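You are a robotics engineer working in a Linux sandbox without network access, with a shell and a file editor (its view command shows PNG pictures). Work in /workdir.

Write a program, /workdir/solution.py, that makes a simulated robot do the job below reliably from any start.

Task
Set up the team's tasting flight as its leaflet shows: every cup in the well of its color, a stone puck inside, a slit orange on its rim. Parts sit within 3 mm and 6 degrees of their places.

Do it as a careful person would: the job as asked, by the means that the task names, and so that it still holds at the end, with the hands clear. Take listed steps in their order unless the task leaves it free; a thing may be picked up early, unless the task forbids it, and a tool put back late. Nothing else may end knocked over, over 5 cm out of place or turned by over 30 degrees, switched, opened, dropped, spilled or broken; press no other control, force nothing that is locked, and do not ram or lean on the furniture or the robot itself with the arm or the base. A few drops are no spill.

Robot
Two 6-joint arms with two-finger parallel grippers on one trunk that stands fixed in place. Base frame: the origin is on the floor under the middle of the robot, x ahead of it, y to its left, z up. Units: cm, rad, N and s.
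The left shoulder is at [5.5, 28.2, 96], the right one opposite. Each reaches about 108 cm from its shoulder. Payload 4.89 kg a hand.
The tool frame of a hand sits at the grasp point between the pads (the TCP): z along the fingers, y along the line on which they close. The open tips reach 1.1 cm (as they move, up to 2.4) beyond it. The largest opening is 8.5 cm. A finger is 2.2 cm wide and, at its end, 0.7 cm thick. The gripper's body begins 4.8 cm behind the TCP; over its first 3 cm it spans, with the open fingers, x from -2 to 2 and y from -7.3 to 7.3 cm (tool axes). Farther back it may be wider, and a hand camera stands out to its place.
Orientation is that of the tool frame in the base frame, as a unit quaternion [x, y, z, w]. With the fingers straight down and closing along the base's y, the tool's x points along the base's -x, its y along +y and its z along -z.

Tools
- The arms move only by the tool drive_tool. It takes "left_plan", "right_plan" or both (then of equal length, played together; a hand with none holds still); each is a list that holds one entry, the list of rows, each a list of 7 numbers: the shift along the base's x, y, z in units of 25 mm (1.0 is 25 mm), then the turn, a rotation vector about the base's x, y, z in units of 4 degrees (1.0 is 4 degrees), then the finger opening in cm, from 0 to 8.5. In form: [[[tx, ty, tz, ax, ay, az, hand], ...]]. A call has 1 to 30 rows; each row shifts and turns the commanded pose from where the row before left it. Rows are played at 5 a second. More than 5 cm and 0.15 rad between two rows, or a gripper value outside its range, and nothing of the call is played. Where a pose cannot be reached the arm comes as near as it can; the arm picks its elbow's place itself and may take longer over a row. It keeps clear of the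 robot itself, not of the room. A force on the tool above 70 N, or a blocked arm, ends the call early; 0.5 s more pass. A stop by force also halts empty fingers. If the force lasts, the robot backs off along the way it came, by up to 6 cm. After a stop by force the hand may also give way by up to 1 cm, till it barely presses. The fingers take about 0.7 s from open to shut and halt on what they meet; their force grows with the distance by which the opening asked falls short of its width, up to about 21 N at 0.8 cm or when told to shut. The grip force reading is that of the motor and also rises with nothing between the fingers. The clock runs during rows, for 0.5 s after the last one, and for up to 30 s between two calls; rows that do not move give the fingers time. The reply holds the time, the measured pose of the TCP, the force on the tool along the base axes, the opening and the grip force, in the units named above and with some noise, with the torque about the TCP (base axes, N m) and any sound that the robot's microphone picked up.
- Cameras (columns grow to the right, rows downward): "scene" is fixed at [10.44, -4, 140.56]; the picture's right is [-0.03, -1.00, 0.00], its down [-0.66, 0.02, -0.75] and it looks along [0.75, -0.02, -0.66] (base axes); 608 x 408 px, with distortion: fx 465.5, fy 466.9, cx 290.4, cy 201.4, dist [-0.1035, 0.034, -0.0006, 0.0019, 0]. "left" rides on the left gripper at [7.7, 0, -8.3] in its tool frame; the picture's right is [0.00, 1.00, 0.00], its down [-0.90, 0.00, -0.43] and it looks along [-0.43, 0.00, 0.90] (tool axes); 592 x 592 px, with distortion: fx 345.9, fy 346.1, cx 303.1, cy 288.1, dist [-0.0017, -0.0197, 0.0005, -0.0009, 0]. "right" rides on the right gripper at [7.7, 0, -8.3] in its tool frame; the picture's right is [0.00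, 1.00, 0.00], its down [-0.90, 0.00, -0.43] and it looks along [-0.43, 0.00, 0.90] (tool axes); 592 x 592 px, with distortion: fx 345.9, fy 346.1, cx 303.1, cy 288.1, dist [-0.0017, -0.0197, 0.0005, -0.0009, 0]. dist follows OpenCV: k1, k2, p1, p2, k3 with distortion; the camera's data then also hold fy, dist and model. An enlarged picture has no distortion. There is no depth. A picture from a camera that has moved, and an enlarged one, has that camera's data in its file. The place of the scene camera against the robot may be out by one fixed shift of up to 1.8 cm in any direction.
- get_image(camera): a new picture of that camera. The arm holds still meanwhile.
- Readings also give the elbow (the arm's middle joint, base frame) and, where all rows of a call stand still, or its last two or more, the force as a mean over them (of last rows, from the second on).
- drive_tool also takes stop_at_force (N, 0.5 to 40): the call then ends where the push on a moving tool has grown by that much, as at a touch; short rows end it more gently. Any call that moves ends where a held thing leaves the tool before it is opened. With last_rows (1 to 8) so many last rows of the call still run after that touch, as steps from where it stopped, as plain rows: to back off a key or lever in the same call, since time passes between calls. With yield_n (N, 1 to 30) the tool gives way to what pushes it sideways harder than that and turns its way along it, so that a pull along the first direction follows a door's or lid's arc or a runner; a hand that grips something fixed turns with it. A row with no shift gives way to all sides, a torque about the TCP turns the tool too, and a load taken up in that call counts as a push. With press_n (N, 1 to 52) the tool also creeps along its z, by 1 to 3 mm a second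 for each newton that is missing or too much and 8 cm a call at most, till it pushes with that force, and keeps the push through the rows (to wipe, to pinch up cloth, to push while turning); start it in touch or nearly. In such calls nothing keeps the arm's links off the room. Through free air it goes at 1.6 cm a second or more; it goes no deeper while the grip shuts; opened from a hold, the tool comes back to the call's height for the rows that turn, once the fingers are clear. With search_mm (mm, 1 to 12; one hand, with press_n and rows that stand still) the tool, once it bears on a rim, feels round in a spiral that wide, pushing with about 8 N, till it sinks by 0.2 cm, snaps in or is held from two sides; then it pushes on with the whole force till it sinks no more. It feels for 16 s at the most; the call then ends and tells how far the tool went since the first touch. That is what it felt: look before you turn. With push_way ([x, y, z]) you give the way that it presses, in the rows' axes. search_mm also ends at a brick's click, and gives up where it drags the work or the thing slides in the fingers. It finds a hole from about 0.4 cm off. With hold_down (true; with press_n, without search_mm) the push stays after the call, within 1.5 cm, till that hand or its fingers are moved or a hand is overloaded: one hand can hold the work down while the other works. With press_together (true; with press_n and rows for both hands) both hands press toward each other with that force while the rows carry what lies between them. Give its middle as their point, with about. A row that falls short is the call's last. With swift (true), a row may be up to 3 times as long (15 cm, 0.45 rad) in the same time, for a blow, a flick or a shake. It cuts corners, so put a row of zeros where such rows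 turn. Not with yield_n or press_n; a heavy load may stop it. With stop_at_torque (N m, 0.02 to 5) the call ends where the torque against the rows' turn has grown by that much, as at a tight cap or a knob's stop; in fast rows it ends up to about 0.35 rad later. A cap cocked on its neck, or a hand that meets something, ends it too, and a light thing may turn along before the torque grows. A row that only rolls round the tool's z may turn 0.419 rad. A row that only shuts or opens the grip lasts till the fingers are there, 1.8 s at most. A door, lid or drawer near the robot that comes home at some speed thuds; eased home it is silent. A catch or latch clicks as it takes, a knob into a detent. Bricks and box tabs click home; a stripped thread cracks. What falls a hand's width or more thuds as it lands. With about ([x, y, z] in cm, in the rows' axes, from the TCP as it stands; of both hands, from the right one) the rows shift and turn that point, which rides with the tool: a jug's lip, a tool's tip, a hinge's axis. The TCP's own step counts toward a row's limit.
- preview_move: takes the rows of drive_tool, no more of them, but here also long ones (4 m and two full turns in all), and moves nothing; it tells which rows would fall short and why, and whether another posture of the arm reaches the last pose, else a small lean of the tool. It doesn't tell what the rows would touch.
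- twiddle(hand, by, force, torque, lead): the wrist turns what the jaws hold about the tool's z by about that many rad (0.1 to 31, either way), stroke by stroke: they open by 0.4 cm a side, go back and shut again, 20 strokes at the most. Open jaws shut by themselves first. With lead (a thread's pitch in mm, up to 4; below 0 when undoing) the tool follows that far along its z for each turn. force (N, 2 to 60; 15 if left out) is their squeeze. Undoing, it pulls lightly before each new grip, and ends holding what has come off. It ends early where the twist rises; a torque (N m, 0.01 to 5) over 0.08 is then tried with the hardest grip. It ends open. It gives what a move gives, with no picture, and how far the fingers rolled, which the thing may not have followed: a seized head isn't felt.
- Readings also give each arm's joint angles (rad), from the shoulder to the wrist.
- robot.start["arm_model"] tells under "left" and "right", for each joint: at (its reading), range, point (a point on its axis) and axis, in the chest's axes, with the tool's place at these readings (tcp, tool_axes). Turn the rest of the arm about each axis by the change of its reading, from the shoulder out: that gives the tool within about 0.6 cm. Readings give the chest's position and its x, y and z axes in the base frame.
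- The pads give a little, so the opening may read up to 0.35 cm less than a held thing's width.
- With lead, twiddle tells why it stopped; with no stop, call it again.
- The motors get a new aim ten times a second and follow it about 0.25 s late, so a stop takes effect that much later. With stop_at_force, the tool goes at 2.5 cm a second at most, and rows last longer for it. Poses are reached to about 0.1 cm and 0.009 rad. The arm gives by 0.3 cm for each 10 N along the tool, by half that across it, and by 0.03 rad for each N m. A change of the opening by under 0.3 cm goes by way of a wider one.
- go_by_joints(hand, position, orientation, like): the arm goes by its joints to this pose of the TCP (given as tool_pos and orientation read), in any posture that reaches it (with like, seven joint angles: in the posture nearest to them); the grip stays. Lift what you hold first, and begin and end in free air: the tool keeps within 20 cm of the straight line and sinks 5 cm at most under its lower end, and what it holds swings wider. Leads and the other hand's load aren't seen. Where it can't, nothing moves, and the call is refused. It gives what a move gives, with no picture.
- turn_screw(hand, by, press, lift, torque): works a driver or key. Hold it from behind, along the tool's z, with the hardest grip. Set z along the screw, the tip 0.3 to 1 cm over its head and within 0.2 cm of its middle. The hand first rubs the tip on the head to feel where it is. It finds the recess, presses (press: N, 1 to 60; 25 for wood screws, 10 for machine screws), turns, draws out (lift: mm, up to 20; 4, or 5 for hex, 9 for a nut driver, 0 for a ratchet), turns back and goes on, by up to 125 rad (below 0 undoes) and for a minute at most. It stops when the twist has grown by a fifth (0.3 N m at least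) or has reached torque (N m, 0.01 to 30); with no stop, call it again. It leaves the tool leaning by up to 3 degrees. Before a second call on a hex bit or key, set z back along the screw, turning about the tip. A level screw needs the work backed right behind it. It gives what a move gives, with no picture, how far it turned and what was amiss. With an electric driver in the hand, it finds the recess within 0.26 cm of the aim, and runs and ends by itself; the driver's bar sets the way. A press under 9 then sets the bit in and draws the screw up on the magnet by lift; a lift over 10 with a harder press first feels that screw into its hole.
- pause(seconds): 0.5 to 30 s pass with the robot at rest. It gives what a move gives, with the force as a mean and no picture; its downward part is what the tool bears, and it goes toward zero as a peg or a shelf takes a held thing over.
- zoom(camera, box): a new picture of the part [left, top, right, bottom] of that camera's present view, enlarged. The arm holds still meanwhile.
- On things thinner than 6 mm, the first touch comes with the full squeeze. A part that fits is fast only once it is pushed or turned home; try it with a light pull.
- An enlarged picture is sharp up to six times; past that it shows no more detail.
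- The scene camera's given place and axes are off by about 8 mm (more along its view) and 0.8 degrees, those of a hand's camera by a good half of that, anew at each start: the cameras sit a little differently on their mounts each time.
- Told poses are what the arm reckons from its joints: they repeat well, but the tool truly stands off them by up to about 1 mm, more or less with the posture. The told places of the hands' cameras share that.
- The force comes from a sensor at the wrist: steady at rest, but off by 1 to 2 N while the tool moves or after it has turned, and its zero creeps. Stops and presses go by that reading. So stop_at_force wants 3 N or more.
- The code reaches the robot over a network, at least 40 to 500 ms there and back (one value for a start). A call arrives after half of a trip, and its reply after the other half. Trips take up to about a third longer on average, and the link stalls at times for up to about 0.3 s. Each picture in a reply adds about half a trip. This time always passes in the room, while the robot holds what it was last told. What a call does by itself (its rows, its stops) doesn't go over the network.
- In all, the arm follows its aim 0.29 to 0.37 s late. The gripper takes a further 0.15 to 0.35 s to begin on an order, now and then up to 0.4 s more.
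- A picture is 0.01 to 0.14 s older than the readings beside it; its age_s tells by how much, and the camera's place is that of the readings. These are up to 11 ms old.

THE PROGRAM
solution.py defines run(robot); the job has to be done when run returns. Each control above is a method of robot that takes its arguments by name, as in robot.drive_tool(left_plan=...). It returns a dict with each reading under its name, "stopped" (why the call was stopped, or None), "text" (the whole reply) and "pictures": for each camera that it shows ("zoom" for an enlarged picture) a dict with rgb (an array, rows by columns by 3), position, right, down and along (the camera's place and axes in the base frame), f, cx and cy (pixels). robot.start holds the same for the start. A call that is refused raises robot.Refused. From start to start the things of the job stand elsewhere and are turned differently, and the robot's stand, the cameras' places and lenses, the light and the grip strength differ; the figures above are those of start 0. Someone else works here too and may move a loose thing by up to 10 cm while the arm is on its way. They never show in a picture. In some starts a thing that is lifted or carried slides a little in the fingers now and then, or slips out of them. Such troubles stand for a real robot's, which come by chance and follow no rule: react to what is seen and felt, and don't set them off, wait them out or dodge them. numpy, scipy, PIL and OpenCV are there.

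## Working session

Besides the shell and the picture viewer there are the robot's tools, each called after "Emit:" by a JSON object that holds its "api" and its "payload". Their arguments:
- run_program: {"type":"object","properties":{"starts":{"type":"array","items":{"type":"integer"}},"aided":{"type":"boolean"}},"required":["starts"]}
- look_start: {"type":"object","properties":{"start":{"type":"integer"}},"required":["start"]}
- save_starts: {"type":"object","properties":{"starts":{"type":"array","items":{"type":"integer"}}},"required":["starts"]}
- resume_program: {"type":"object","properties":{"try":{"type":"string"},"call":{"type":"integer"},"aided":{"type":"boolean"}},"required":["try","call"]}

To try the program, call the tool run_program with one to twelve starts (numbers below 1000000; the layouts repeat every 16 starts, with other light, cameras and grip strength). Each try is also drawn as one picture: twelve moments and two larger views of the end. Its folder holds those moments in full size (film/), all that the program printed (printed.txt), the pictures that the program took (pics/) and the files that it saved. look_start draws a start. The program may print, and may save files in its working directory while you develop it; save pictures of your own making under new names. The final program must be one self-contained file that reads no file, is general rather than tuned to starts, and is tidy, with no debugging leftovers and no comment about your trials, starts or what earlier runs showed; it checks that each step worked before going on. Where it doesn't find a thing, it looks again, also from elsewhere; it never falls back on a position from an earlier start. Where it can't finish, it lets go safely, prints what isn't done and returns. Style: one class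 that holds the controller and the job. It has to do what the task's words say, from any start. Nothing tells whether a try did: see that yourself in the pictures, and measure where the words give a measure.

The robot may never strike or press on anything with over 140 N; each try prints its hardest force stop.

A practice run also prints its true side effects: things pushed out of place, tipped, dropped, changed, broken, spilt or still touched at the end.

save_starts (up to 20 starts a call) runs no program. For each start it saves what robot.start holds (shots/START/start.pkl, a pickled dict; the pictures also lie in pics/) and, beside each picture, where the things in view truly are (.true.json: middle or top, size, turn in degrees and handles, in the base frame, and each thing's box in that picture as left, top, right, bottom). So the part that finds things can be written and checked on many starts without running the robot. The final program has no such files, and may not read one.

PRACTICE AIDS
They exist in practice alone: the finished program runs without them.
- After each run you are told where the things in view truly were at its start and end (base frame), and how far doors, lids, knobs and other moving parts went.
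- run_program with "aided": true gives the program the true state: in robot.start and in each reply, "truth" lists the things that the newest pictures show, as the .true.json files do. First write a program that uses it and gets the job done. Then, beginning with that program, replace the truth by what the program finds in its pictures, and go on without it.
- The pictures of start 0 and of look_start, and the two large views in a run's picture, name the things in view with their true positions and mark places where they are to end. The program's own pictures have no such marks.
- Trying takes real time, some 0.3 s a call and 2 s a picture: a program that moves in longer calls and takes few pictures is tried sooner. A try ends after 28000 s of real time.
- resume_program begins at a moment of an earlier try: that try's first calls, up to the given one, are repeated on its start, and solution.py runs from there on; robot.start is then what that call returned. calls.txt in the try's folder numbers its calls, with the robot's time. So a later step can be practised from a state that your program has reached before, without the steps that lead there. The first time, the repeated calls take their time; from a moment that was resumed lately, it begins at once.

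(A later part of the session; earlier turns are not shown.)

```bash
cd /workdir && ls runs/033_start208 runs/033_start208/film && cat runs/033_start208/printed.txt
```

```text
runs/033_start208:
calls.txt
film
film.png
pics
printed.txt
solution.py

runs/033_start208/film:
00_0s.png
01_25s.png
02_72s.png
03_102s.png
04_129s.png
05_187s.png
06_236s.png
07_326s.png
08_405s.png
09_502s.png
10_672s.png
11_712s.png
the puck is not where it should be; looking again
the orange did not come up; looking again
The tasting flight is set up.
```

View /workdir/runs/033_start208/film.png

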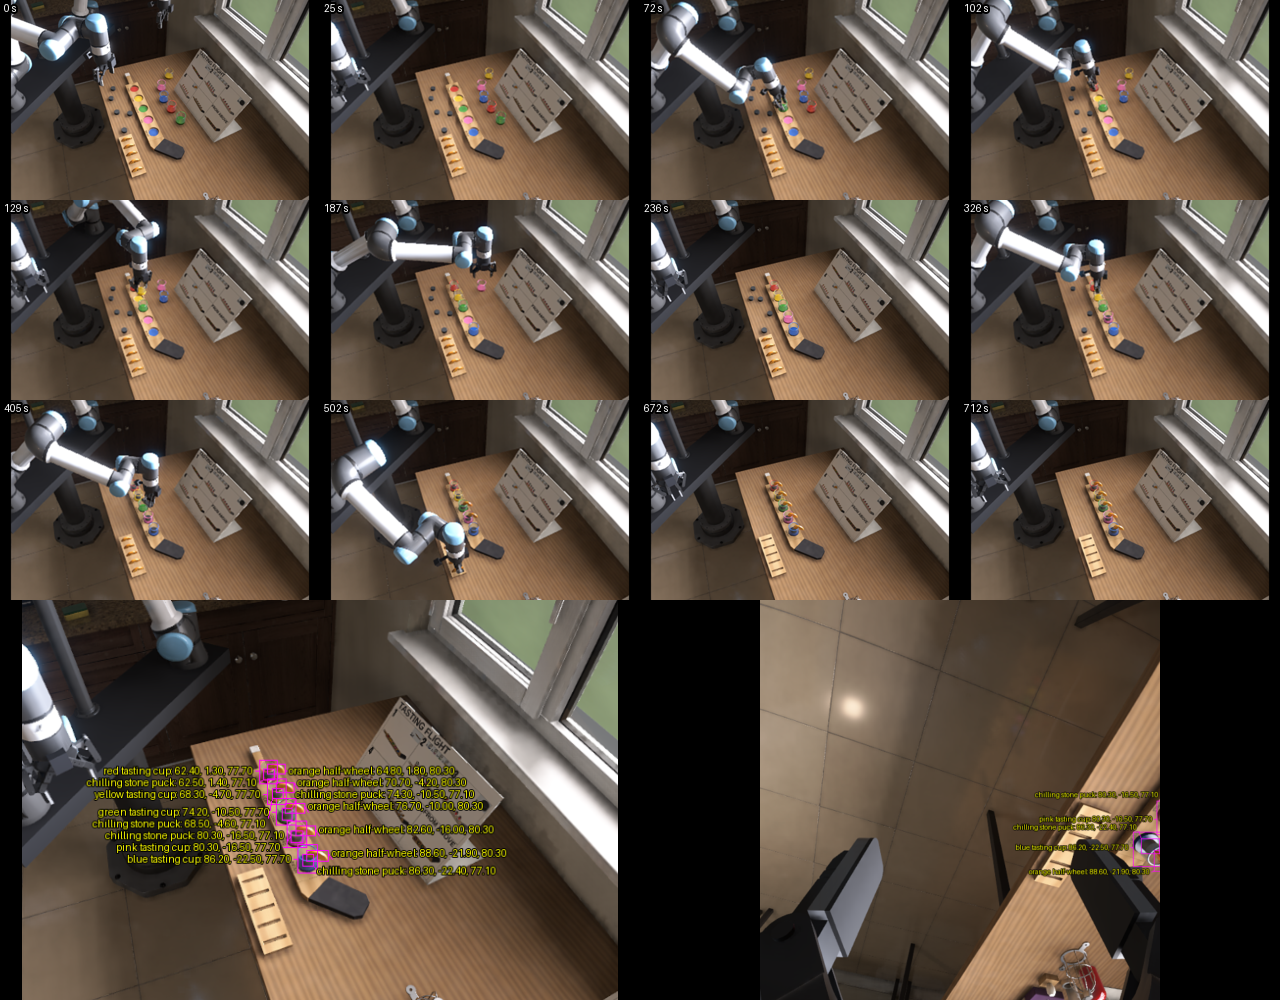

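```bash
cd /workdir && cat > dev/check.py <<'E'
import numpy as np
# cups (red..blue), pucks, oranges(x,y,yaw), board yaw, nominal middle well
R={
200:([(62.4,1.3),(68.3,-4.6),(74.3,-10.6),(80.2,-16.5),(86.1,-22.4)],[(62.4,1.4),(74.4,-10.6),(80.3,-16.4),(68.5,-4.5),(86.1,-22.3)],[(64.8,1.8,10),(82.6,-16,10),(70.7,-4.1,10),(76.7,-10,10),(88.5,-21.9,10)],-45),
201:([(58.9,-2.3),(64.7,-8.3),(70.8,-14.1),(76.7,-20.1),(82.6,-26)],[(58.9,-2.3),(82.8,-26),(64.9,-8.3),(70.9,-14.1),(76.8,-20.1)],[(79.1,-19.7,9),(67.2,-7.9,10),(85.1,-25.6,11),(61.3,-1.9,10),(73.1,-13.6,10)],-45),
202:([(80,16.7),(80,8.4),(80,0),(79.9,-8.5),(80,-16.7)],[(80.1,0),(80.1,16.6),(80.1,-8.5),(80.1,-16.8),(80.1,8.4)],[(82,6.9,-35),(82,15.3,-35),(82,-18.1,-35),(82,-9.9,-35),(82.1,-1.4,145)],-90),
203:([(58.8,-2.3),(64.9,-8.2),(70.8,-14.1),(76.7,-20),(82.6,-26)],[(65,-8.1),(82.7,-26),(76.7,-20),(58.8,-2.4),(70.8,-14)],[(61.3,-1.9,10),(79.1,-19.6,10),(67.3,-7.7,10),(73.2,-13.7,10),(85.1,-25.5,10)],-45),
204:([(65.8,4.8),(71.9,-1.1),(77.9,-7.1),(83.8,-13),(89.7,-19)],[(83.8,-12.9),(65.8,4.8),(77.9,-7),(72.1,-1.1),(89.8,-18.9)],[(68.3,5.2,10),(80.3,-6.6,10),(74.3,-.7,10),(86.2,-12.5,10),(92.2,-18.5,10)],-45),
205:([(62.3,1.2),(68.3,-4.8),(74.2,-10.6),(80.2,-16.6),(86,-22.5)],[(80.4,-16.6),(62.4,1.2),(68.3,-4.8),(86,-22.4),(74.2,-10.5)],[(70.7,-4.3,10),(82.7,-16.1,10),(64.8,1.6,10),(76.7,-10.2,10),(88.5,-22.1,10)],-45),
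206:([(65.9,4.9),(71.8,-1.2),(77.8,-7.1),(83.8,-13),(89.7,-18.9)],[(66,4.9),(83.9,-13),(71.9,-1.1),(89.7,-18.8),(77.9,-7)],[(80.3,-6.6,10),(74.3,-.7,10),(68.4,5.4,10),(86.2,-12.5,10),(92.1,-18.5,10)],-45),
207:([(48.2,45.1),(56.5,45),(65,45.1),(73.4,45.1),(81.9,45)],[(73.5,45.2),(81.9,45.1),(56.6,45.1),(48.2,45.1),(65.1,45.2)],[(49.6,47.1,55),(58,47.1,55),(74.7,47,55),(83.2,47,55),(66.4,47.1,55)],0),
208:([(62.4,1.3),(68.3,-4.7),(74.2,-10.5),(80.3,-16.5),(86.2,-22.5)],[(62.5,1.4),(80.3,-16.5),(74.3,-10.5),(68.5,-4.6),(86.3,-22.4)],[(76.7,-10,10),(64.8,1.8,10),(82.6,-16,10),(70.7,-4.2,10),(88.6,-21.9,10)],-45),
209:([(69.5,8.4),(75.3,2.3),(81.4,-3.5),(87.3,-9.5),(93.3,-15.5)],[(69.5,8.5),(87.4,-9.5),(81.5,-3.6),(93.2,-15.5),(75.4,2.4)],[(83.9,-3.1,10),(77.8,2.9,-170),(71.9,8.9,-170),(95.7,-15.1,10),(89.8,-9,10)],-45),
}
for s,(c,p,o,yaw) in R.items():
    c,p,o=map(np.array,(c,p,o)); u=lambda a:np.array([np.cos(np.radians(a)),np.sin(np.radians(a))])
    wells=c.mean(0)+np.outer(np.arange(5)-2,u(yaw))*8.4
    near=lambda a,b:np.linalg.norm(a[:,None]-b,axis=2).min(1).max()
    print(s,'cup %.2f  puck-cup %.2f puck-well %.2f  orange-cup %.2f orange-well %.2f yaw %d'%(np.linalg.norm(c-wells,axis=1).max(),near(c,p),near(wells,p),near(c+2.475*u(yaw+55),o[:,:2]),near(wells+2.475*u(yaw+55),o[:,:2]),np.abs((o[:,2]-yaw-55+90)%180-90).max()))
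E
python3 dev/check.py; head -c 1500 runs/033_start208/calls.txt; echo; grep -n -i "stop\|left the\|slip\|thud\|fell" runs/033_start20*/calls.txt | cut -c1-220 | head -30
```

```text
200 cup 0.06  puck-cup 0.22 puck-well 0.22  orange-cup 0.17 orange-well 0.13 yaw 0
201 cup 0.13  puck-cup 0.20 puck-well 0.18  orange-cup 0.15 orange-well 0.15 yaw 1
202 cup 0.12  puck-cup 0.20 puck-well 0.22  orange-cup 0.08 orange-well 0.14 yaw 0
203 cup 0.10  puck-cup 0.14 puck-well 0.20  orange-cup 0.09 orange-well 0.09 yaw 0
204 cup 0.14  puck-cup 0.20 puck-well 0.22  orange-cup 0.09 orange-well 0.09 yaw 0
205 cup 0.09  puck-cup 0.20 puck-well 0.26  orange-cup 0.09 orange-well 0.14 yaw 0
206 cup 0.10  puck-cup 0.14 puck-well 0.16  orange-cup 0.09 orange-well 0.16 yaw 0
207 cup 0.12  puck-cup 0.14 puck-well 0.17  orange-cup 0.17 orange-well 0.15 yaw 0
208 cup 0.11  puck-cup 0.22 puck-well 0.16  orange-cup 0.17 orange-well 0.15 yaw 0
209 cup 0.14  puck-cup 0.14 puck-well 0.18  orange-cup 0.18 orange-well 0.15 yaw 0
1 2.3 s drive_tool
2 4.5 s drive_tool
3 4.5 s get_image
4 8.0 s drive_tool
5 8.1 s get_image
6 10.4 s drive_tool
7 10.4 s get_image
8 12.5 s drive_tool
9 12.6 s get_image
10 15.6 s drive_tool
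11 15.7 s get_image
12 18.8 s drive_tool
13 18.8 s get_image
14 25.3 s drive_tool
15 28.7 s drive_tool
16 28.8 s get_image
17 31.2 s drive_tool
18 31.3 s get_image
19 33.8 s drive_tool
20 33.8 s get_image
21 36.9 s drive_tool
22 37.0 s get_image
23 40.0 s drive_tool
24 40.1 s get_image
25 49.1 s drive_tool
26 49.1 s get_image
27 50.3 s drive_tool
28 55.3 s drive_tool
29 55.4 s get_image
30 58.3 s drive_tool
31 61.0 s drive_tool
32 63.2 s drive_tool
33 63.2 s get_image
34 64.5 s drive_tool
35 65.6 s drive_tool
36 72.2 s drive_tool
37 73.9 s drive_tool
38 76.3 s drive_tool
39 76.4 s get_image
40 78.2 s drive_tool
41 78.3 s get_image
42 79.4 s drive_tool
43 84.5 s drive_tool
44 84.5 s get_image
45 87.4 s drive_tool
46 90.1 s drive_tool
47 92.5 s drive_tool
48 92.6 s get_image
49 93.9 s drive_tool
50 94.9 s drive_tool
51 101.6 s drive_tool
52 103.0 s drive_tool
53 104.6 s drive_tool
54 107.1 s drive_tool
55 107.1 s get_image
56 110.7 s drive_tool
57 114.1 s drive_tool
58 114.1 s get_image
59 115.5 s drive_tool
60 120.5 s drive_tool
61 120.5 s get_image
62 123.5 s drive_tool
63 126.1 s drive_tool
64 129.1 s drive_tool
65 129.1 s get_image
66 130.6 s drive_tool
67 131.6 s drive_tool
68 138.3 s drive_tool
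69 139.8 s drive_tool
70 141.4 s drive_tool
71 143.9 s drive_tool
72 143.9 s get_image
73 
```

```bash
cd /workdir && sed -n 420,1130p solution.py
```

```text
    "orange": SimpleNamespace(
        step="orange", outline=orange_outline, dropped=loose_outline,
        shape=(ORANGE_RADIUS, ORANGE_THICK / 2, 0, ORANGE_RADIUS),
        wide=2.8, tight=0.35, loose=2.4, leans=(0, 6, -6, 12, -12, 18, -18, 24, -24), sight=4, slide=1.1),
    "slice": SimpleNamespace(
        step="orange", outline=slice_outline, dropped=slice_outline,
        shape=(ORANGE_THICK / 2, ORANGE_RADIUS, 0, ORANGE_RADIUS),
        wide=6.6, tight=5.05, loose=6.6, leans=(0, 38, 33, 43, -52, 90, -90, 75, -75, 60), sight=12, slide=2.6)}
STEPS = ("cup", "puck", "orange")
TIP_HEIGHT = 0.45  # of the finger tips over the foot of a held puck
RIGHTED_HEIGHT = 1.5  # the fingers that stand a slice up reach at most so far below its cut
RIGHTED_LEAN = 30.0  # a cup that is let go on the edge of its foot at this lean settles upright
UP = np.array([0, 0, 1.0, 0, 0])


def new_part(kind, pose, well=None, color=None):
    """A part of the kit; one that is in its place has the number of its well. Colors are numbered like the wells."""
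    return SimpleNamespace(kind=kind, pose=np.array(pose, float), well=well, color=color, centred=False, fallen=False)


def is_round(kind):
    return KINDS[kind].shape[2] > 0


def alike_poses(kind, pose):
    """The poses in which a part looks the same as in this one."""
    turns = np.arange(0, 360, 10 if is_round(kind) else 180)
    turns = turns[np.abs(pose[4] * np.sin(np.radians(turns))) < 8]
    poses = pose + np.outer(turns, [0, 0, 0, 1, 0])
    poses[:, 4] *= np.cos(np.radians(turns))
    return poses


def resting_poses(kind):
    """The poses over the origin in which a dropped part may come to rest, on the table or on anything of the kit."""
    levels = TABLE + np.array([0, RACK_TOP / 2, RACK_TOP, BOARD_TOP, WELL_FLOOR + CUP_HEIGHT])
    _, _, radius, height = KINDS[kind].shape
    if kind == "orange":
        poses = [(z, yaw, lean) for z, lean in ((0, 0), (ORANGE_RADIUS, 180)) for yaw in range(0, 180, 6)]
    elif kind == "slice":
        poses = [(ORANGE_THICK / 2, yaw, 90) for yaw in range(0, 360, 8)]
    else:
        poses = [(radius * sine + height * max(-cosine, 0), yaw, lean) for lean in range(0, 106, 15)
                 for cosine, sine in [turn(2, lean)[:2, 0]]
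                 for yaw in np.linspace(0, 360, 1 + int(12 * radius * sine), endpoint=False)]
    return np.array([[0, 0, level + z, yaw, lean] for level in levels for z, yaw, lean in poses])


def width_of(kind):
    return 2 * sum(KINDS[kind].shape[1:3])


def opening_round(part):
    """How far the fingers open to go round the part; one that has fallen often lies in a tight spot."""
    wide = KINDS[part.kind].wide
    return min(wide, width_of(part.kind) + 1.3) if part.fallen else wide


def planned_grip(kind, lean):
    """The pose of a part in the frame of the leaning hand that holds it upright."""
    corner = 1.1 * abs(np.sin(np.radians(lean)))
    if kind == "slice":
        over_middle = 0.12 + 1.1 * np.cos(np.radians(lean)) - ORANGE_THICK / 2
        tips = [-np.sign(lean) * over_middle, 0, 0.3 - corner * (abs(lean) < 90)]
        return np.array([*([0, 0, -tip_reach(width_of(kind))] - turn(1, lean) @ tips), 0, -lean])
    height, bite = {"cup": (4.3, 2.06 if abs(lean) < 70 else 0.65), "puck": (TIP_HEIGHT + 0.55 + corner, 0.55),
                    "orange": (SLIT_DEPTH + 0.75, 0.5)}[kind]
    return np.array([*([0, 0, bite - tip_reach(width_of(kind))] - height * turn(1, lean)[:, 2]), 0, -lean])


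def touch_grip(lean):
    """The pose, in the frame of the leaning hand, of the spot on a puck that its shut fingers press."""
    angle = np.radians(lean)
    tips = np.array([1.3 * np.tan(angle), 0, 1.1 * abs(np.sin(angle))])
    return np.array([*([0, 0, -tip_reach(0)] - turn(1, lean) @ tips), 0, -lean])


def grip_of(hand_pose, pose):
    """The pose of a part in the frame of the hand."""
    return np.concatenate([(pose[:3] - hand_pose[:3]) @ upright(hand_pose), pose[3:] - hand_pose[3:]])


def carried(hand_pose, grip):
    """The pose of the part in a hand with this pose."""
    return np.concatenate([hand_pose[:3] + upright(hand_pose) @ grip[:3], hand_pose[3:] + grip[3:]])


def holding(poses, grip):
    """The poses of the hand that give the part these poses."""
    poses = np.array(poses, float)
    poses[..., 3:] -= grip[3:]
    poses[..., :3] -= upright(poses) @ grip[:3]
    return poses


def hull(kind, pose, margin):
    """Points on the surface of a part that has grown by the margin."""
    length, thickness, rounding, height = KINDS[kind].shape
    if rounding:
        points = np.vstack([circle(rounding + margin, z, 12)[:, :3] for z in (-margin, height + margin)])
    else:
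        arc = circle(ORANGE_RADIUS + margin, 0, 16)[:9]
        points = np.vstack([arc[:, [0, 2, 1]] + [0, side * (ORANGE_THICK / 2 + margin), 0] for side in (-1, 1)])
        points = points if length > thickness else points[:, [1, 0, 2]]
    return pose[:3] + points @ upright(pose).T


def middle_of(part):
    return hull(part.kind, part.pose, 0).mean(0)


def held_balls(kind, grip):
    """Balls in the tool frame that outline a held part."""
    points = hull(kind, grip, -0.3)
    return np.column_stack([points * [-1, 1, -1], np.full(len(points), 0.3)])


def shape_of(part):
    length, thickness, rounding, height = KINDS[part.kind].shape
    axes = upright(part.pose)
    return prism(part.pose[:3] + axes[:, 2] * height / 2, [length, thickness, height / 2], rounding=rounding, axes=axes)


class Trouble(Exception):
    """A step did not work out."""


class TastingFlight:
    """The controller of the two arms and the job."""

    def __init__(self, robot):
        self.robot = robot
        self.state = dict(robot.start)
        self.opening = {hand: OPEN for hand in HANDS}
        self.aim = {hand: self.reading(hand) for hand in HANDS}
        self.mount = {}
        self.board = self.rack = self.leaflet = None
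        self.parts = []
        self.load = {hand: None for hand in HANDS}
        self.misses = collections.Counter()  # rounds in a row that have failed, by step
        self.tried = []  # the places where a hand has gone for an orange
        self.mishaps = []  # the places where a hand has broken its work off, the latest first
        self.links = {}
        for hand in HANDS:
            model = robot.start["arm_model"][hand]
            point, axis = np.array(model["point"]), np.array(model["axis"])
            across, camera = axis[1], robot.start["pictures"][hand]
            lengths = [np.linalg.norm(np.cross(point[k + 1] - point[k], across)) for k in (2, 3)]
            self.links[hand] = SimpleNamespace(
                base=point[0] + robot.start["chest position"], spin=np.sign(axis[0][2]),
                shoulder=(point[1] - point[0]) @ across, offset=(point[5] - point[0]) @ across,
                upper=lengths[0], fore=lengths[1], wrist=abs((point[6] - point[5]) @ axis[5]),
                tool=abs((model["tcp"] - point[5]) @ axis[6]),
                lever=np.array([camera[key] for key in ("right", "down", "along")])
                @ (camera["position"] - np.array(robot.start[hand + "_tool_pos"])))

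    # ------------------------------------------------------------------ arm model

    def pose(self, hand):
        axes = Rotation.from_quat(self.state[hand + "_orientation"]).as_matrix()
        heading = np.degrees(self.state[hand + "_joint angles"][0]) * self.links[hand].spin
        yaw = heading + wrap(bearing(axes[:, 1]) - 90 - heading)
        lean = np.degrees(np.arctan2(axes[:, 2] @ turn(2, yaw)[:, 0], -axes[2, 2]))
        return np.array([*self.state[hand + "_tool_pos"], yaw, lean])

    def posture(self, hand, poses):
        """Heading, elbow bend, wrist roll and a cover of balls for the arm at each pose."""
        link, axes = self.links[hand], tool_axes(poses)
        wrist = poses[:, :3] - link.tool * axes[:, :, 2] - link.base
        radius = np.maximum(np.hypot(wrist[:, 0], wrist[:, 1]), abs(link.offset) + 0.01)
        heading = bearing(wrist) - np.degrees(np.arcsin(link.offset / radius))
        ahead, across = turn(2, heading)[:, :, 0], turn(2, heading)[:, :, 1]
        forward = np.cross(axes[:, :, 2], across)
        square = np.linalg.norm(forward, axis=1)
        forward /= np.maximum(square, 1e-6)[:, None]
        knuckle = wrist - link.wrist * forward - link.offset * across
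        out, span = (knuckle * ahead).sum(1), np.linalg.norm(knuckle, axis=1)
        bend = np.degrees(np.arccos(np.clip(
            (span ** 2 - link.upper ** 2 - link.fore ** 2) / (2 * link.upper * link.fore), -1, 1)))
        rise = np.arctan2(knuckle[:, 2], out) + np.arccos(np.clip(
            (span ** 2 + link.upper ** 2 - link.fore ** 2) / (2 * link.upper * span), -1, 1))
        elbow = link.upper * (np.cos(rise)[:, None] * ahead + np.sin(rise)[:, None] * [0, 0, 1])
        roll = np.degrees(np.arctan2((np.cross(forward, axes[:, :, 0]) * axes[:, :, 2]).sum(1),
                                     -(forward * axes[:, :, 0]).sum(1)))
        balls = [(elbow * t + link.shoulder * across, 6.5) for t in np.linspace(0, 1, 5)]
        balls += [(elbow + (knuckle - elbow) * t, 5.2) for t in np.linspace(0, 1, 7)]
        balls += [(knuckle + link.offset * across * t, 5.2) for t in (-0.2, 0.5, 1.0)]
        balls += [(wrist - link.wrist * forward * t, 4.8) for t in (0.5, 1.3)]
        return SimpleNamespace(
            heading=heading, bend=bend, roll=roll, ahead=ahead, span=span,
            reached=(bend > 7) & (bend < 155) & (np.abs(roll) < 168) & (out > 8) & (square > 0.58),
            centres=np.stack([centre for centre, _ in balls], 1) + link.base,
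            radii=np.array([size for _, size in balls]))

    def unwound(self, hand, poses):
        """The same poses, with the yaw that the wrist can take without passing its stop."""
        poses = np.array(poses, float, ndmin=2)
        heading = self.posture(hand, poses).heading
        poses[:, 3] = heading + wrap(poses[:, 3] - heading)
        return poses

    def within_reach(self, hand, poses):
        """The same poses, drawn toward the arm's base where the elbow would be stretched."""
        link, flat = self.links[hand], np.array(poses, float, ndmin=2)
        arm = self.posture(hand, flat)
        flat[:, :3] -= arm.ahead * np.clip(arm.span - (link.upper + link.fore) * np.cos(np.radians(8)), 0, 4)[:, None]
        return flat.reshape(np.shape(poses))

    def cover(self, hand, poses, tool_balls):
        """The arm's posture at each pose, and the centres and radii of the balls that cover hand and arm."""
        arm = self.posture(hand, poses)
        centres = poses[:, None, :3] + tool_balls[:, :3] @ tool_axes(poses).transpose(0, 2, 1)
        return arm, np.concatenate([centres, arm.centres], 1), np.concatenate([tool_balls[:, 3], arm.radii])

    def clearance(self, hand, poses, tool_balls, obstacles, with_other=True):
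        """The least room at each pose; -inf where the arm does not reach it."""
        arm, centres, radii = self.cover(hand, poses, tool_balls)
        room = np.full(len(poses), -np.inf)
        centres = centres[arm.reached]
        margin = radii + np.where(radii > 2, 0.8, 0)
        least = np.full(len(centres), np.inf)
        for shape in obstacles:
            least = np.minimum(least, (prism_distance(shape, centres) - margin).min(1, initial=np.inf))
        other = self.other(hand)
        _, others, sizes = self.cover(other, self.pose(other)[None], hand_balls(OPEN))
        large = radii > 1
        for centre, size in zip(others[0][sizes > 1], sizes[sizes > 1]) if with_other else ():
            gap = np.linalg.norm(centres[:, large] - centre, axis=2) - radii[large] - size - 3
            least = np.minimum(least, gap.min(1, initial=np.inf))
        room[arm.reached] = least
        return room

    @staticmethod
    def other(hand):
        return HANDS[1 - HANDS.index(hand)]

    # ------------------------------------------------------------------ controller

    def call(self, control, **arguments):
        reply = getattr(self.robot, control)(**arguments)
        self.state.update(reply)
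        return reply

    def reading(self, hand):
        return np.array(self.state[hand + "_tool_pos"]), Rotation.from_quat(self.state[hand + "_orientation"])

    def play(self, hand, poses, rest=0, **options):
        """Drive through the poses, one row each. Returns why it stopped early, or None.

        Rows count from the commanded pose, which the arm meets only to within a millimeter, so that pose is tracked.
        """
        poses = np.vstack([poses, np.tile(poses[-1], (rest, 1))])
        for first in range(0, len(poses), 30):
            place, axes = self.aim[hand]
            places = np.vstack([place, poses[first:first + 30, :3]])
            axes = Rotation.concatenate([axes, Rotation.from_matrix(tool_axes(poses[first:first + 30]))])
            turns = (axes[1:] * axes[:-1].inv()).as_rotvec(degrees=True)
            rows = np.column_stack([np.diff(places, axis=0) / 2.5, turns / 4, np.full(len(turns), self.opening[hand])])
            stopped = self.call("drive_tool", **{hand + "_plan": [rows.round(6).tolist()]}, **options)["stopped"]
            place, measured = self.reading(hand)
            last, end = len(rows), places[-1]
            if stopped:
                last = 1 + np.linalg.norm(places[1:] + places[:-1] - 2 * place, axis=1).argmin()
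                way = places[last] - places[last - 1]
                end = places[last] + way * (way @ (place - places[last])) / max(way @ way, 1e-6)
            off, askew = place - end, (measured * axes[last].inv()).as_rotvec(degrees=True)
            trust = 0.0 if options else 0.2
            self.aim[hand] = (end + off * np.where(np.abs(off) > 0.18, 1, trust), Rotation.from_rotvec(
                askew * np.where(np.abs(askew) > 0.7, 1, trust), degrees=True) * axes[last])
            if stopped:
                return stopped
        return None

    def stand(self, hand, rows):
        still = [0.0] * 6 + [float(self.opening[hand])]
        return self.call("drive_tool", **{hand + "_plan": [[still] * rows]})

    def set_fingers(self, hand, opening):
        rows = 8 if opening < self.opening[hand] else 3
        self.opening[hand] = opening
        self.stand(hand, rows)

    def leg(self, hand, start, goal, step, swing=False):
        """Poses from start to goal: on a straight line, or in a swing about the arm's base."""
        count = int(np.ceil(max(np.linalg.norm(goal[:3] - start[:3]) * (1.3 if swing else 1) / step,
                                np.linalg.norm(goal[3:] - start[3:]) / min(7.5, 2.4 * step), 1)))
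        share = np.linspace(0, 1, count + 1)[1:, None]
        poses = start + share * (goal - start)
        if swing:
            base = self.links[hand].base[:2]
            ends = [complex(*(pose[:2] - base)) for pose in (start, goal)]
            flat = (abs(ends[0]) + share * (abs(ends[1]) - abs(ends[0]))) * np.exp(
< truncated lines 293-441 >
...20, 30, 45), (0, 6, 12, 20))), float)
        poses = np.zeros((len(options), 5))
        poses[:, 3:] = options[:, :2] + [yaw, lean]
        sight = turn(1, 7.0) @ CAMERA_AXIS
        offsets = CAMERA + (distance + options[:, 2:]) * sight
        poses[:, :3] = target - np.einsum("nij,nj->ni", tool_axes(poses), offsets)
        usable = self.clearance(hand, poses, hand_balls(OPEN), self.obstacles()) > 2
        usable &= self.posture(hand, poses).bend > 18
        if not usable.any():
            return None
        return poses[np.argmin(np.where(usable, np.abs(options) @ [0.4, 1, 1.5], np.inf))]

    @staticmethod
    def spot_board(view):
        """Find the row of five colored wells anywhere in the view: (score, [x, y, yaw])."""
        cell = 0.5
        xs, ys = np.arange(15, 125, cell), np.arange(-100, 100, cell)
        pixels = project(view, np.stack(np.broadcast_arrays(xs, ys[:, None], TABLE + 1.2), -1))
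        spots = []
        for tint in tints(view):
            flat = sample(tint, pixels)
            spots.append(np.sqrt(np.clip(ring_mean(flat, 0, 1.8, cell) - ring_mean(flat, 3.2, 4, cell), 0, 1)))
        best = (0.0, None)
        for yaw in np.arange(-180, 180, 2.0):
            step = turn(2, yaw)[:2, 0] * WELL_PITCH / cell
            total = sum(cv2.warpAffine(spot, np.column_stack([np.eye(2), (2 - k) * step]), spot.shape[::-1])
                        for k, spot in enumerate(spots))
            row, column = np.unravel_index(total.argmax(), total.shape)
            if total[row, column] > best[0]:
                best = (total[row, column], np.array([xs[column], ys[row], yaw]))
        return best

    def calibrate(self, views):
        """Fit the mounting error of one camera, and the board's pose, to the wells in its views."""
        if not views:
            raise Trouble("no camera can be brought over the board")
        camera = views[0].camera
        steps = (np.arange(5) - 2) * WELL_PITCH
        by_hand = camera in HANDS
        score, board = max((self.spot_board(view) for view in views[:2]), key=lambda found: found[0])
        if score < 2.7:
            raise Trouble(f"the {camera} camera does not see the board")
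        doubt = [0.6] * 6 + [99] * 3 if by_hand else [1.5] * 6 + [0.01] * 3
        guess = np.concatenate([np.zeros(6), board if by_hand else self.board])

        def wells(pose, z):
            return np.array([*pose[:2], TABLE + z]) + steps[:, None] * turn(2, pose[2])[:, 0]

        def misfit(x):
            places = wells(x[6:], 1.2)
            errors = [(project(self.remount(view, x[:6]), places[k]) - pixel) / view.focal[0]
                      * np.linalg.norm(view.position - places[k]) / 0.05 for view, k, pixel in sightings]
            return np.concatenate(errors + [(x - guess) / doubt])

        solution = np.concatenate([np.zeros(6), board])
        for span in (1.6, 0.4):
            sightings = []
            for view, (k, well) in itertools.product(views, enumerate(wells(solution[6:], 0))):
                pose, share, seen = fit_outline([self.remount(view, solution[:6])], well_outline,
                                                [*well, 0, 0], [span, span, 0, 0, 0])
                if seen > 0.85 and share > 0.6:
                    sightings.append((view, k, project(view, pose[:3] + [0, 0, 1.2])))
            if len(sightings) < 2 * len(views):
                raise Trouble(f"the {camera} camera sees too few wells")
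            solution = least_squares(misfit, solution, loss="soft_l1", f_scale=1.5).x
        self.mount[camera], self.board = solution[:6], solution[6:]
        for view in views:
            self.remount(view, solution[:6])

    def from_above(self, views, pictures, z):
        """The mean of one picture per view on the map of the table, and where any view saw the map."""
        points = self.on_board(MAP_X, MAP_Y[:, None], z)
        total = weight = 0
        for view, picture in zip(views, pictures):
            pixels = project(view, points)
            seen = (sample(view.clear, pixels) > 0.99) * np.float32(1 if view.camera in HANDS else 0.3)
            total, weight = total + seen * sample(picture, pixels), weight + seen
        return total / np.maximum(weight, 1e-6), weight > 0

    def map_point(self, row, column):
        return self.on_board(MAP_X[column], MAP_Y[row])

    @staticmethod
    def confirm(views, outline, pose, spans):
        """Fit the outline in those views that show most of it: (pose, share of it on edges)."""
        pose = np.array(pose, float)
        showing = [view for view in views if outline_shares([view], outline, pose)[1] > 0.6]
        showing.sort(key=lambda view: np.linalg.norm(view.position - pose[:3]))
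        showing = [view for view in showing if view.camera in HANDS][:3] or showing[:1]
        if not showing:
            return pose, 0.0
        return fit_outline(showing, outline, pose, spans)[:2]

    def find_board(self, views):
        """Refine the board's pose on its wells and the cups in them. Returns the wells that are not plainly empty."""
        places, filled, spans = {}, [], [1.6, 1.6, 0, 0, 0]
        for well in range(5):
            seat = self.place_of("cup", well)
            empty = self.confirm(views, well_outline, seat - UP * WELL_FLOOR, spans)
            cup = self.confirm(views, cup_outline, seat, spans)
            pose, share = max(empty, cup, key=lambda found: found[1])
            if share > 0.6:
                places[(well - 2) * WELL_PITCH] = pose[:2]
            if empty[1] < max(cup[1] + 0.2, 0.6):
                filled.append(well)
        if len(places) < 3:
            raise Trouble("too few wells are seen")

        def misfit(board):
            return np.concatenate([board[:2] + x * turn(2, board[2])[:2, 0] - place for x, place in places.items()])

        self.board = least_squares(misfit, self.board, loss="soft_l1", f_scale=0.05).x
        return filled

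    @staticmethod
    def find_puck_in(view, cup):
        """How a puck is in the cup ("flat", "edgewise", "askew" or None), and its pose."""
        middle = cup.pose + UP * CUP_FLOOR
        inside = np.vstack([circle(0.45 * k, 1.0, 8 * k) for k in range(1, 5)])[:, :3]
        if sample(stoniness(view), project(view, middle[:3] + inside)[None]).mean() < 0.18:
            return None, middle
        flat, flat_share, _ = fit_outline([view], puck_outline, middle, [0.95, 0.95, 0, 0, 0])
        if flat_share > 0.75:
            return "flat", flat
        pose, share, _ = max((fit_outline([view], edgewise_outline, [*middle[:3], yaw, 0], [1, 1, 0, 12, 0])
                              for yaw in range(0, 180, 20)), key=lambda found: found[1])
        if flat_share > max(share - 0.08, 0.6):
            return "flat", flat
        return ("edgewise", pose) if share > 0.65 else ("askew", middle)

    @staticmethod
    def color_votes(views, pose):
        """How strongly the views show each color on the foot of a cup with this pose; one for the strongest."""
        rings = np.vstack([circle(1.0, CUP_FLOOR), circle(2.0, CUP_FLOOR), circle(2.0, 0.7)])[:, :3]
        votes = np.full(len(HUES), 1e-3)
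        for view in views:
            pixels = project(view, pose[:3] + rings @ upright(pose).T)[None]
            weights = sample(view.clear, pixels) * (1 - sample(stoniness(view), pixels))
            votes += [(sample(tint, pixels) * weights).mean() for tint in tints(view)]
        return votes / votes.max()

    def find_cups(self, views, colors):
        """The cups of these colors that stand on the table.

        Light shifts all hues alike, so the colors are shared out among the cups and not read one by one.
        """
        answer = np.zeros(ON_BOARD.shape)
        for color in colors:
            flat, _ = self.from_above(views, [tints(view)[color] for view in views], CUP_FLOOR)
            answer = np.maximum(answer, ring_mean(flat, 0, 2.4, MAP_CELL) - 0.5 * ring_mean(flat, 3.4, 4.4, MAP_CELL))
        poses, scores = [], np.zeros((0, len(colors)))
        for row, column, value in peaks(answer * ~ON_BOARD, len(colors) + 7, 4 / MAP_CELL):
            if value < 0.08:
                break
            pose, share = self.confirm(views, cup_outline, [*self.map_point(row, column), 0, 0], [2, 2, 0, 0, 0])
            if share > 0.6 and all(np.linalg.norm(pose - other) > 4 for other in poses):
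                poses, scores = poses + [pose], np.vstack([scores, share * self.color_votes(views, pose)[colors]])
        return [new_part("cup", poses[i], color=colors[j])
                for i, j in zip(*linear_sum_assignment(-scores)) if scores[i, j] > 0.25]

    def find_pucks(self, views):
        """The poses of the pucks that lie on the table."""
        flat, seen = self.from_above(views, [warmth(view) for view in views], PUCK_HEIGHT)
        wood = np.median(flat[seen & ~ON_BOARD & (np.abs(MAP_Y) < 15)[:, None]])
        grey = np.clip((wood - flat) / 0.25, 0, 1) * seen
        answer = ring_mean(grey, 0, 1.3, MAP_CELL) - ring_mean(grey, 2.2, 3.0, MAP_CELL)
        answer[ON_BOARD] = 0
        found = [(*self.confirm(views, puck_outline, [*self.map_point(row, column), 0, 0], [1, 1, 0, 0, 0]), value)
                 for row, column, value in peaks(answer, 10, 2.5 / MAP_CELL) if value > 0.3]
        found = [one for one in found if not any(
            part.kind == "cup" and np.linalg.norm(part.pose[:2] - one[0][:2]) < 3.5 for part in self.parts)]
        found.sort(key=lambda one: -one[1] - one[2])
        return [pose for pose, share, _ in found if share > 0.7]

    def find_rack(self, views):
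        """The pose of the rack, by the oranges that stand out on its pale top, or None."""
        flat, seen = self.from_above(views, [warmth(view) for view in views], RACK_TOP + 0.5)
        free = seen & ~ON_BOARD
        contrast = np.clip(flat - np.median(flat[free & (np.abs(MAP_Y) < 15)[:, None]]), -0.2, 0.2) * free

        def stamp(x, y):
            beyond = np.maximum(np.abs(x) - 3.5, np.abs(y) - 11.5)
            from_slot = np.abs(wrap(y, RACK_PITCH))
            slots = (from_slot < 0.7) & (np.abs(x) < 2.4) & (np.abs(y) < 10)
            return 2.5 * slots - (beyond < 0) * (from_slot > 1.3) + 0.35 * (beyond > 0.4) * (beyond < 2)

        guesses = [[*self.map_point(row, column), self.board[2] + angle, 0]
                   for _, row, column, angle in best_stamps(contrast, stamp, 15, MAP_CELL, range(0, 180, 3), 4)]
        guesses += [] if self.rack is None else [self.rack]
        pose, share = max((self.confirm(views, rack_outline, guess, [1.5, 1.5, 0, 6, 0]) for guess in guesses),
                          key=lambda found: found[1])
        return pose if share > 0.75 else None

    def slots(self):
        """The poses of oranges in the rack's slots."""
        return [carried(self.rack, np.array([0, k * RACK_PITCH, RACK_FLOOR, 0, 0]))
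                for k in range(-2, 3) if self.rack is not None]

    def tries(self, pose):
        """How often a hand has gone for an orange at this place."""
        return sum(np.linalg.norm(pose[:3] - place) < 1.2 for place in self.tried)

    def find_fallen(self, step, views, spot):
        """What may be parts of this step around the spot, standing or lying on anything: a list of (score, part)."""
        for view, part in itertools.product(views, self.parts):
            if part.kind == step:
                hide(view, hull(part.kind, part.pose, 0.2))
        guesses, found = [], []
        for shift, (name, kind) in itertools.product(itertools.product(range(-8, 9, 4), repeat=2), KINDS.items()):
            tile = np.array([*(spot[:2] + shift), 0, 0, 0])
            ring = tile[:3] + circle(3.5, TABLE + 2, 12)[:, :3]
            showing = [view for view in views if sample(view.clear, project(view, ring)[None]).mean() > 0.6]
            if kind.step == step and len(showing) > 1:
                guesses.append((*scan_outline(showing, kind.dropped, tile + resting_poses(name), 2.0), name, showing))
        for score, guess, name, showing in sorted(guesses, key=lambda one: -one[0])[:8]:
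            level = fit_outline(showing, KINDS[name].dropped, guess, [0.4, 0.4, 0, 5, 0])
            tilted = fit_outline(showing, KINDS[name].dropped, guess, [0.4, 0.4, 0.4, 5, 20])
            pose, share, _ = level if level[1] > tilted[1] - 0.04 else tilted
            votes = self.color_votes(showing, pose)
            votes[[part.color for part in self.parts if part.kind == "cup"]] = 0
            if name != "cup" or votes.max() > 0.35:
                color = votes.argmax() if name == "cup" else None
                found.append(((score + share) / 2, new_part(name, pose, color=color)))
        for slot in self.slots():
            if step == "orange" and self.tries(slot) and views and np.linalg.norm(slot[:2] - spot[:2]) < 12:
                pose, share, _ = fit_outline(views, slumped_outline, slot + [0, 0, 0, 90, 0], [0.25, 0.3, 0, 0, 18])
                found.append((share + 0.1 * (abs(pose[4]) < 19), new_part("orange", slot)))
        known = [shape_of(part) for part in self.parts if part.kind in ("cup", "puck")]
        return [(score - 0.03 * self.tries(part.pose), part) for score, part in found
                if all(prism_distance(shape, middle_of(part)) > 0 for shape in known)]

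    def find_leaflet(self, views):
        """The leaflet's lower edge in the board's frame as (x, y, skew), or None."""
        flat, seen = self.from_above(views, [warmth(view) for view in views], 0)
        wood = np.median(flat[seen & ~ON_BOARD & (np.abs(MAP_Y) < 15)[:, None]])
        paper = (np.clip((wood - flat) / 0.15, 0, 1) - 0.5) * seen * (MAP_Y > 8)[:, None]

        def stamp(x, y):
            return (np.abs(y) < 2) * np.where(np.abs(x) < 21, np.sign(y), -0.5 * (np.abs(x) < 25))

        value, row, column, angle = best_stamps(paper, stamp, 26, MAP_CELL, range(-30, 31, 2), 1)[0]
        return (MAP_X[column], MAP_Y[row], angle) if value > 0.3 else None


    # ------------------------------------------------------------------ surveying

    def tour(self, hand, stations):
        """The views of one hand's camera from stations (target, distance, yaw, lean)."""
        self.park(self.other(hand))
        self.opening[hand] = OPEN
        views = []
        for station in stations:
            pose = self.viewpoint(hand, *station)
            if pose is not None:
                self.travel(hand, pose)
                views.append(self.look(hand))
        return views

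    def heading(self, hand, point):
        return bearing(point - self.links[hand].base)

    def nearer_hand(self, point):
        return min(HANDS, key=lambda hand: np.linalg.norm(point[:2] - self.links[hand].base[:2]))

    def survey(self):
        """Look the whole work place over, calibrate the cameras, and list all parts."""
        for hand in HANDS:
            self.park(hand)
        views = [self.look("scene")]
        score, board = self.spot_board(views[0])
        if score < 2.7:
```

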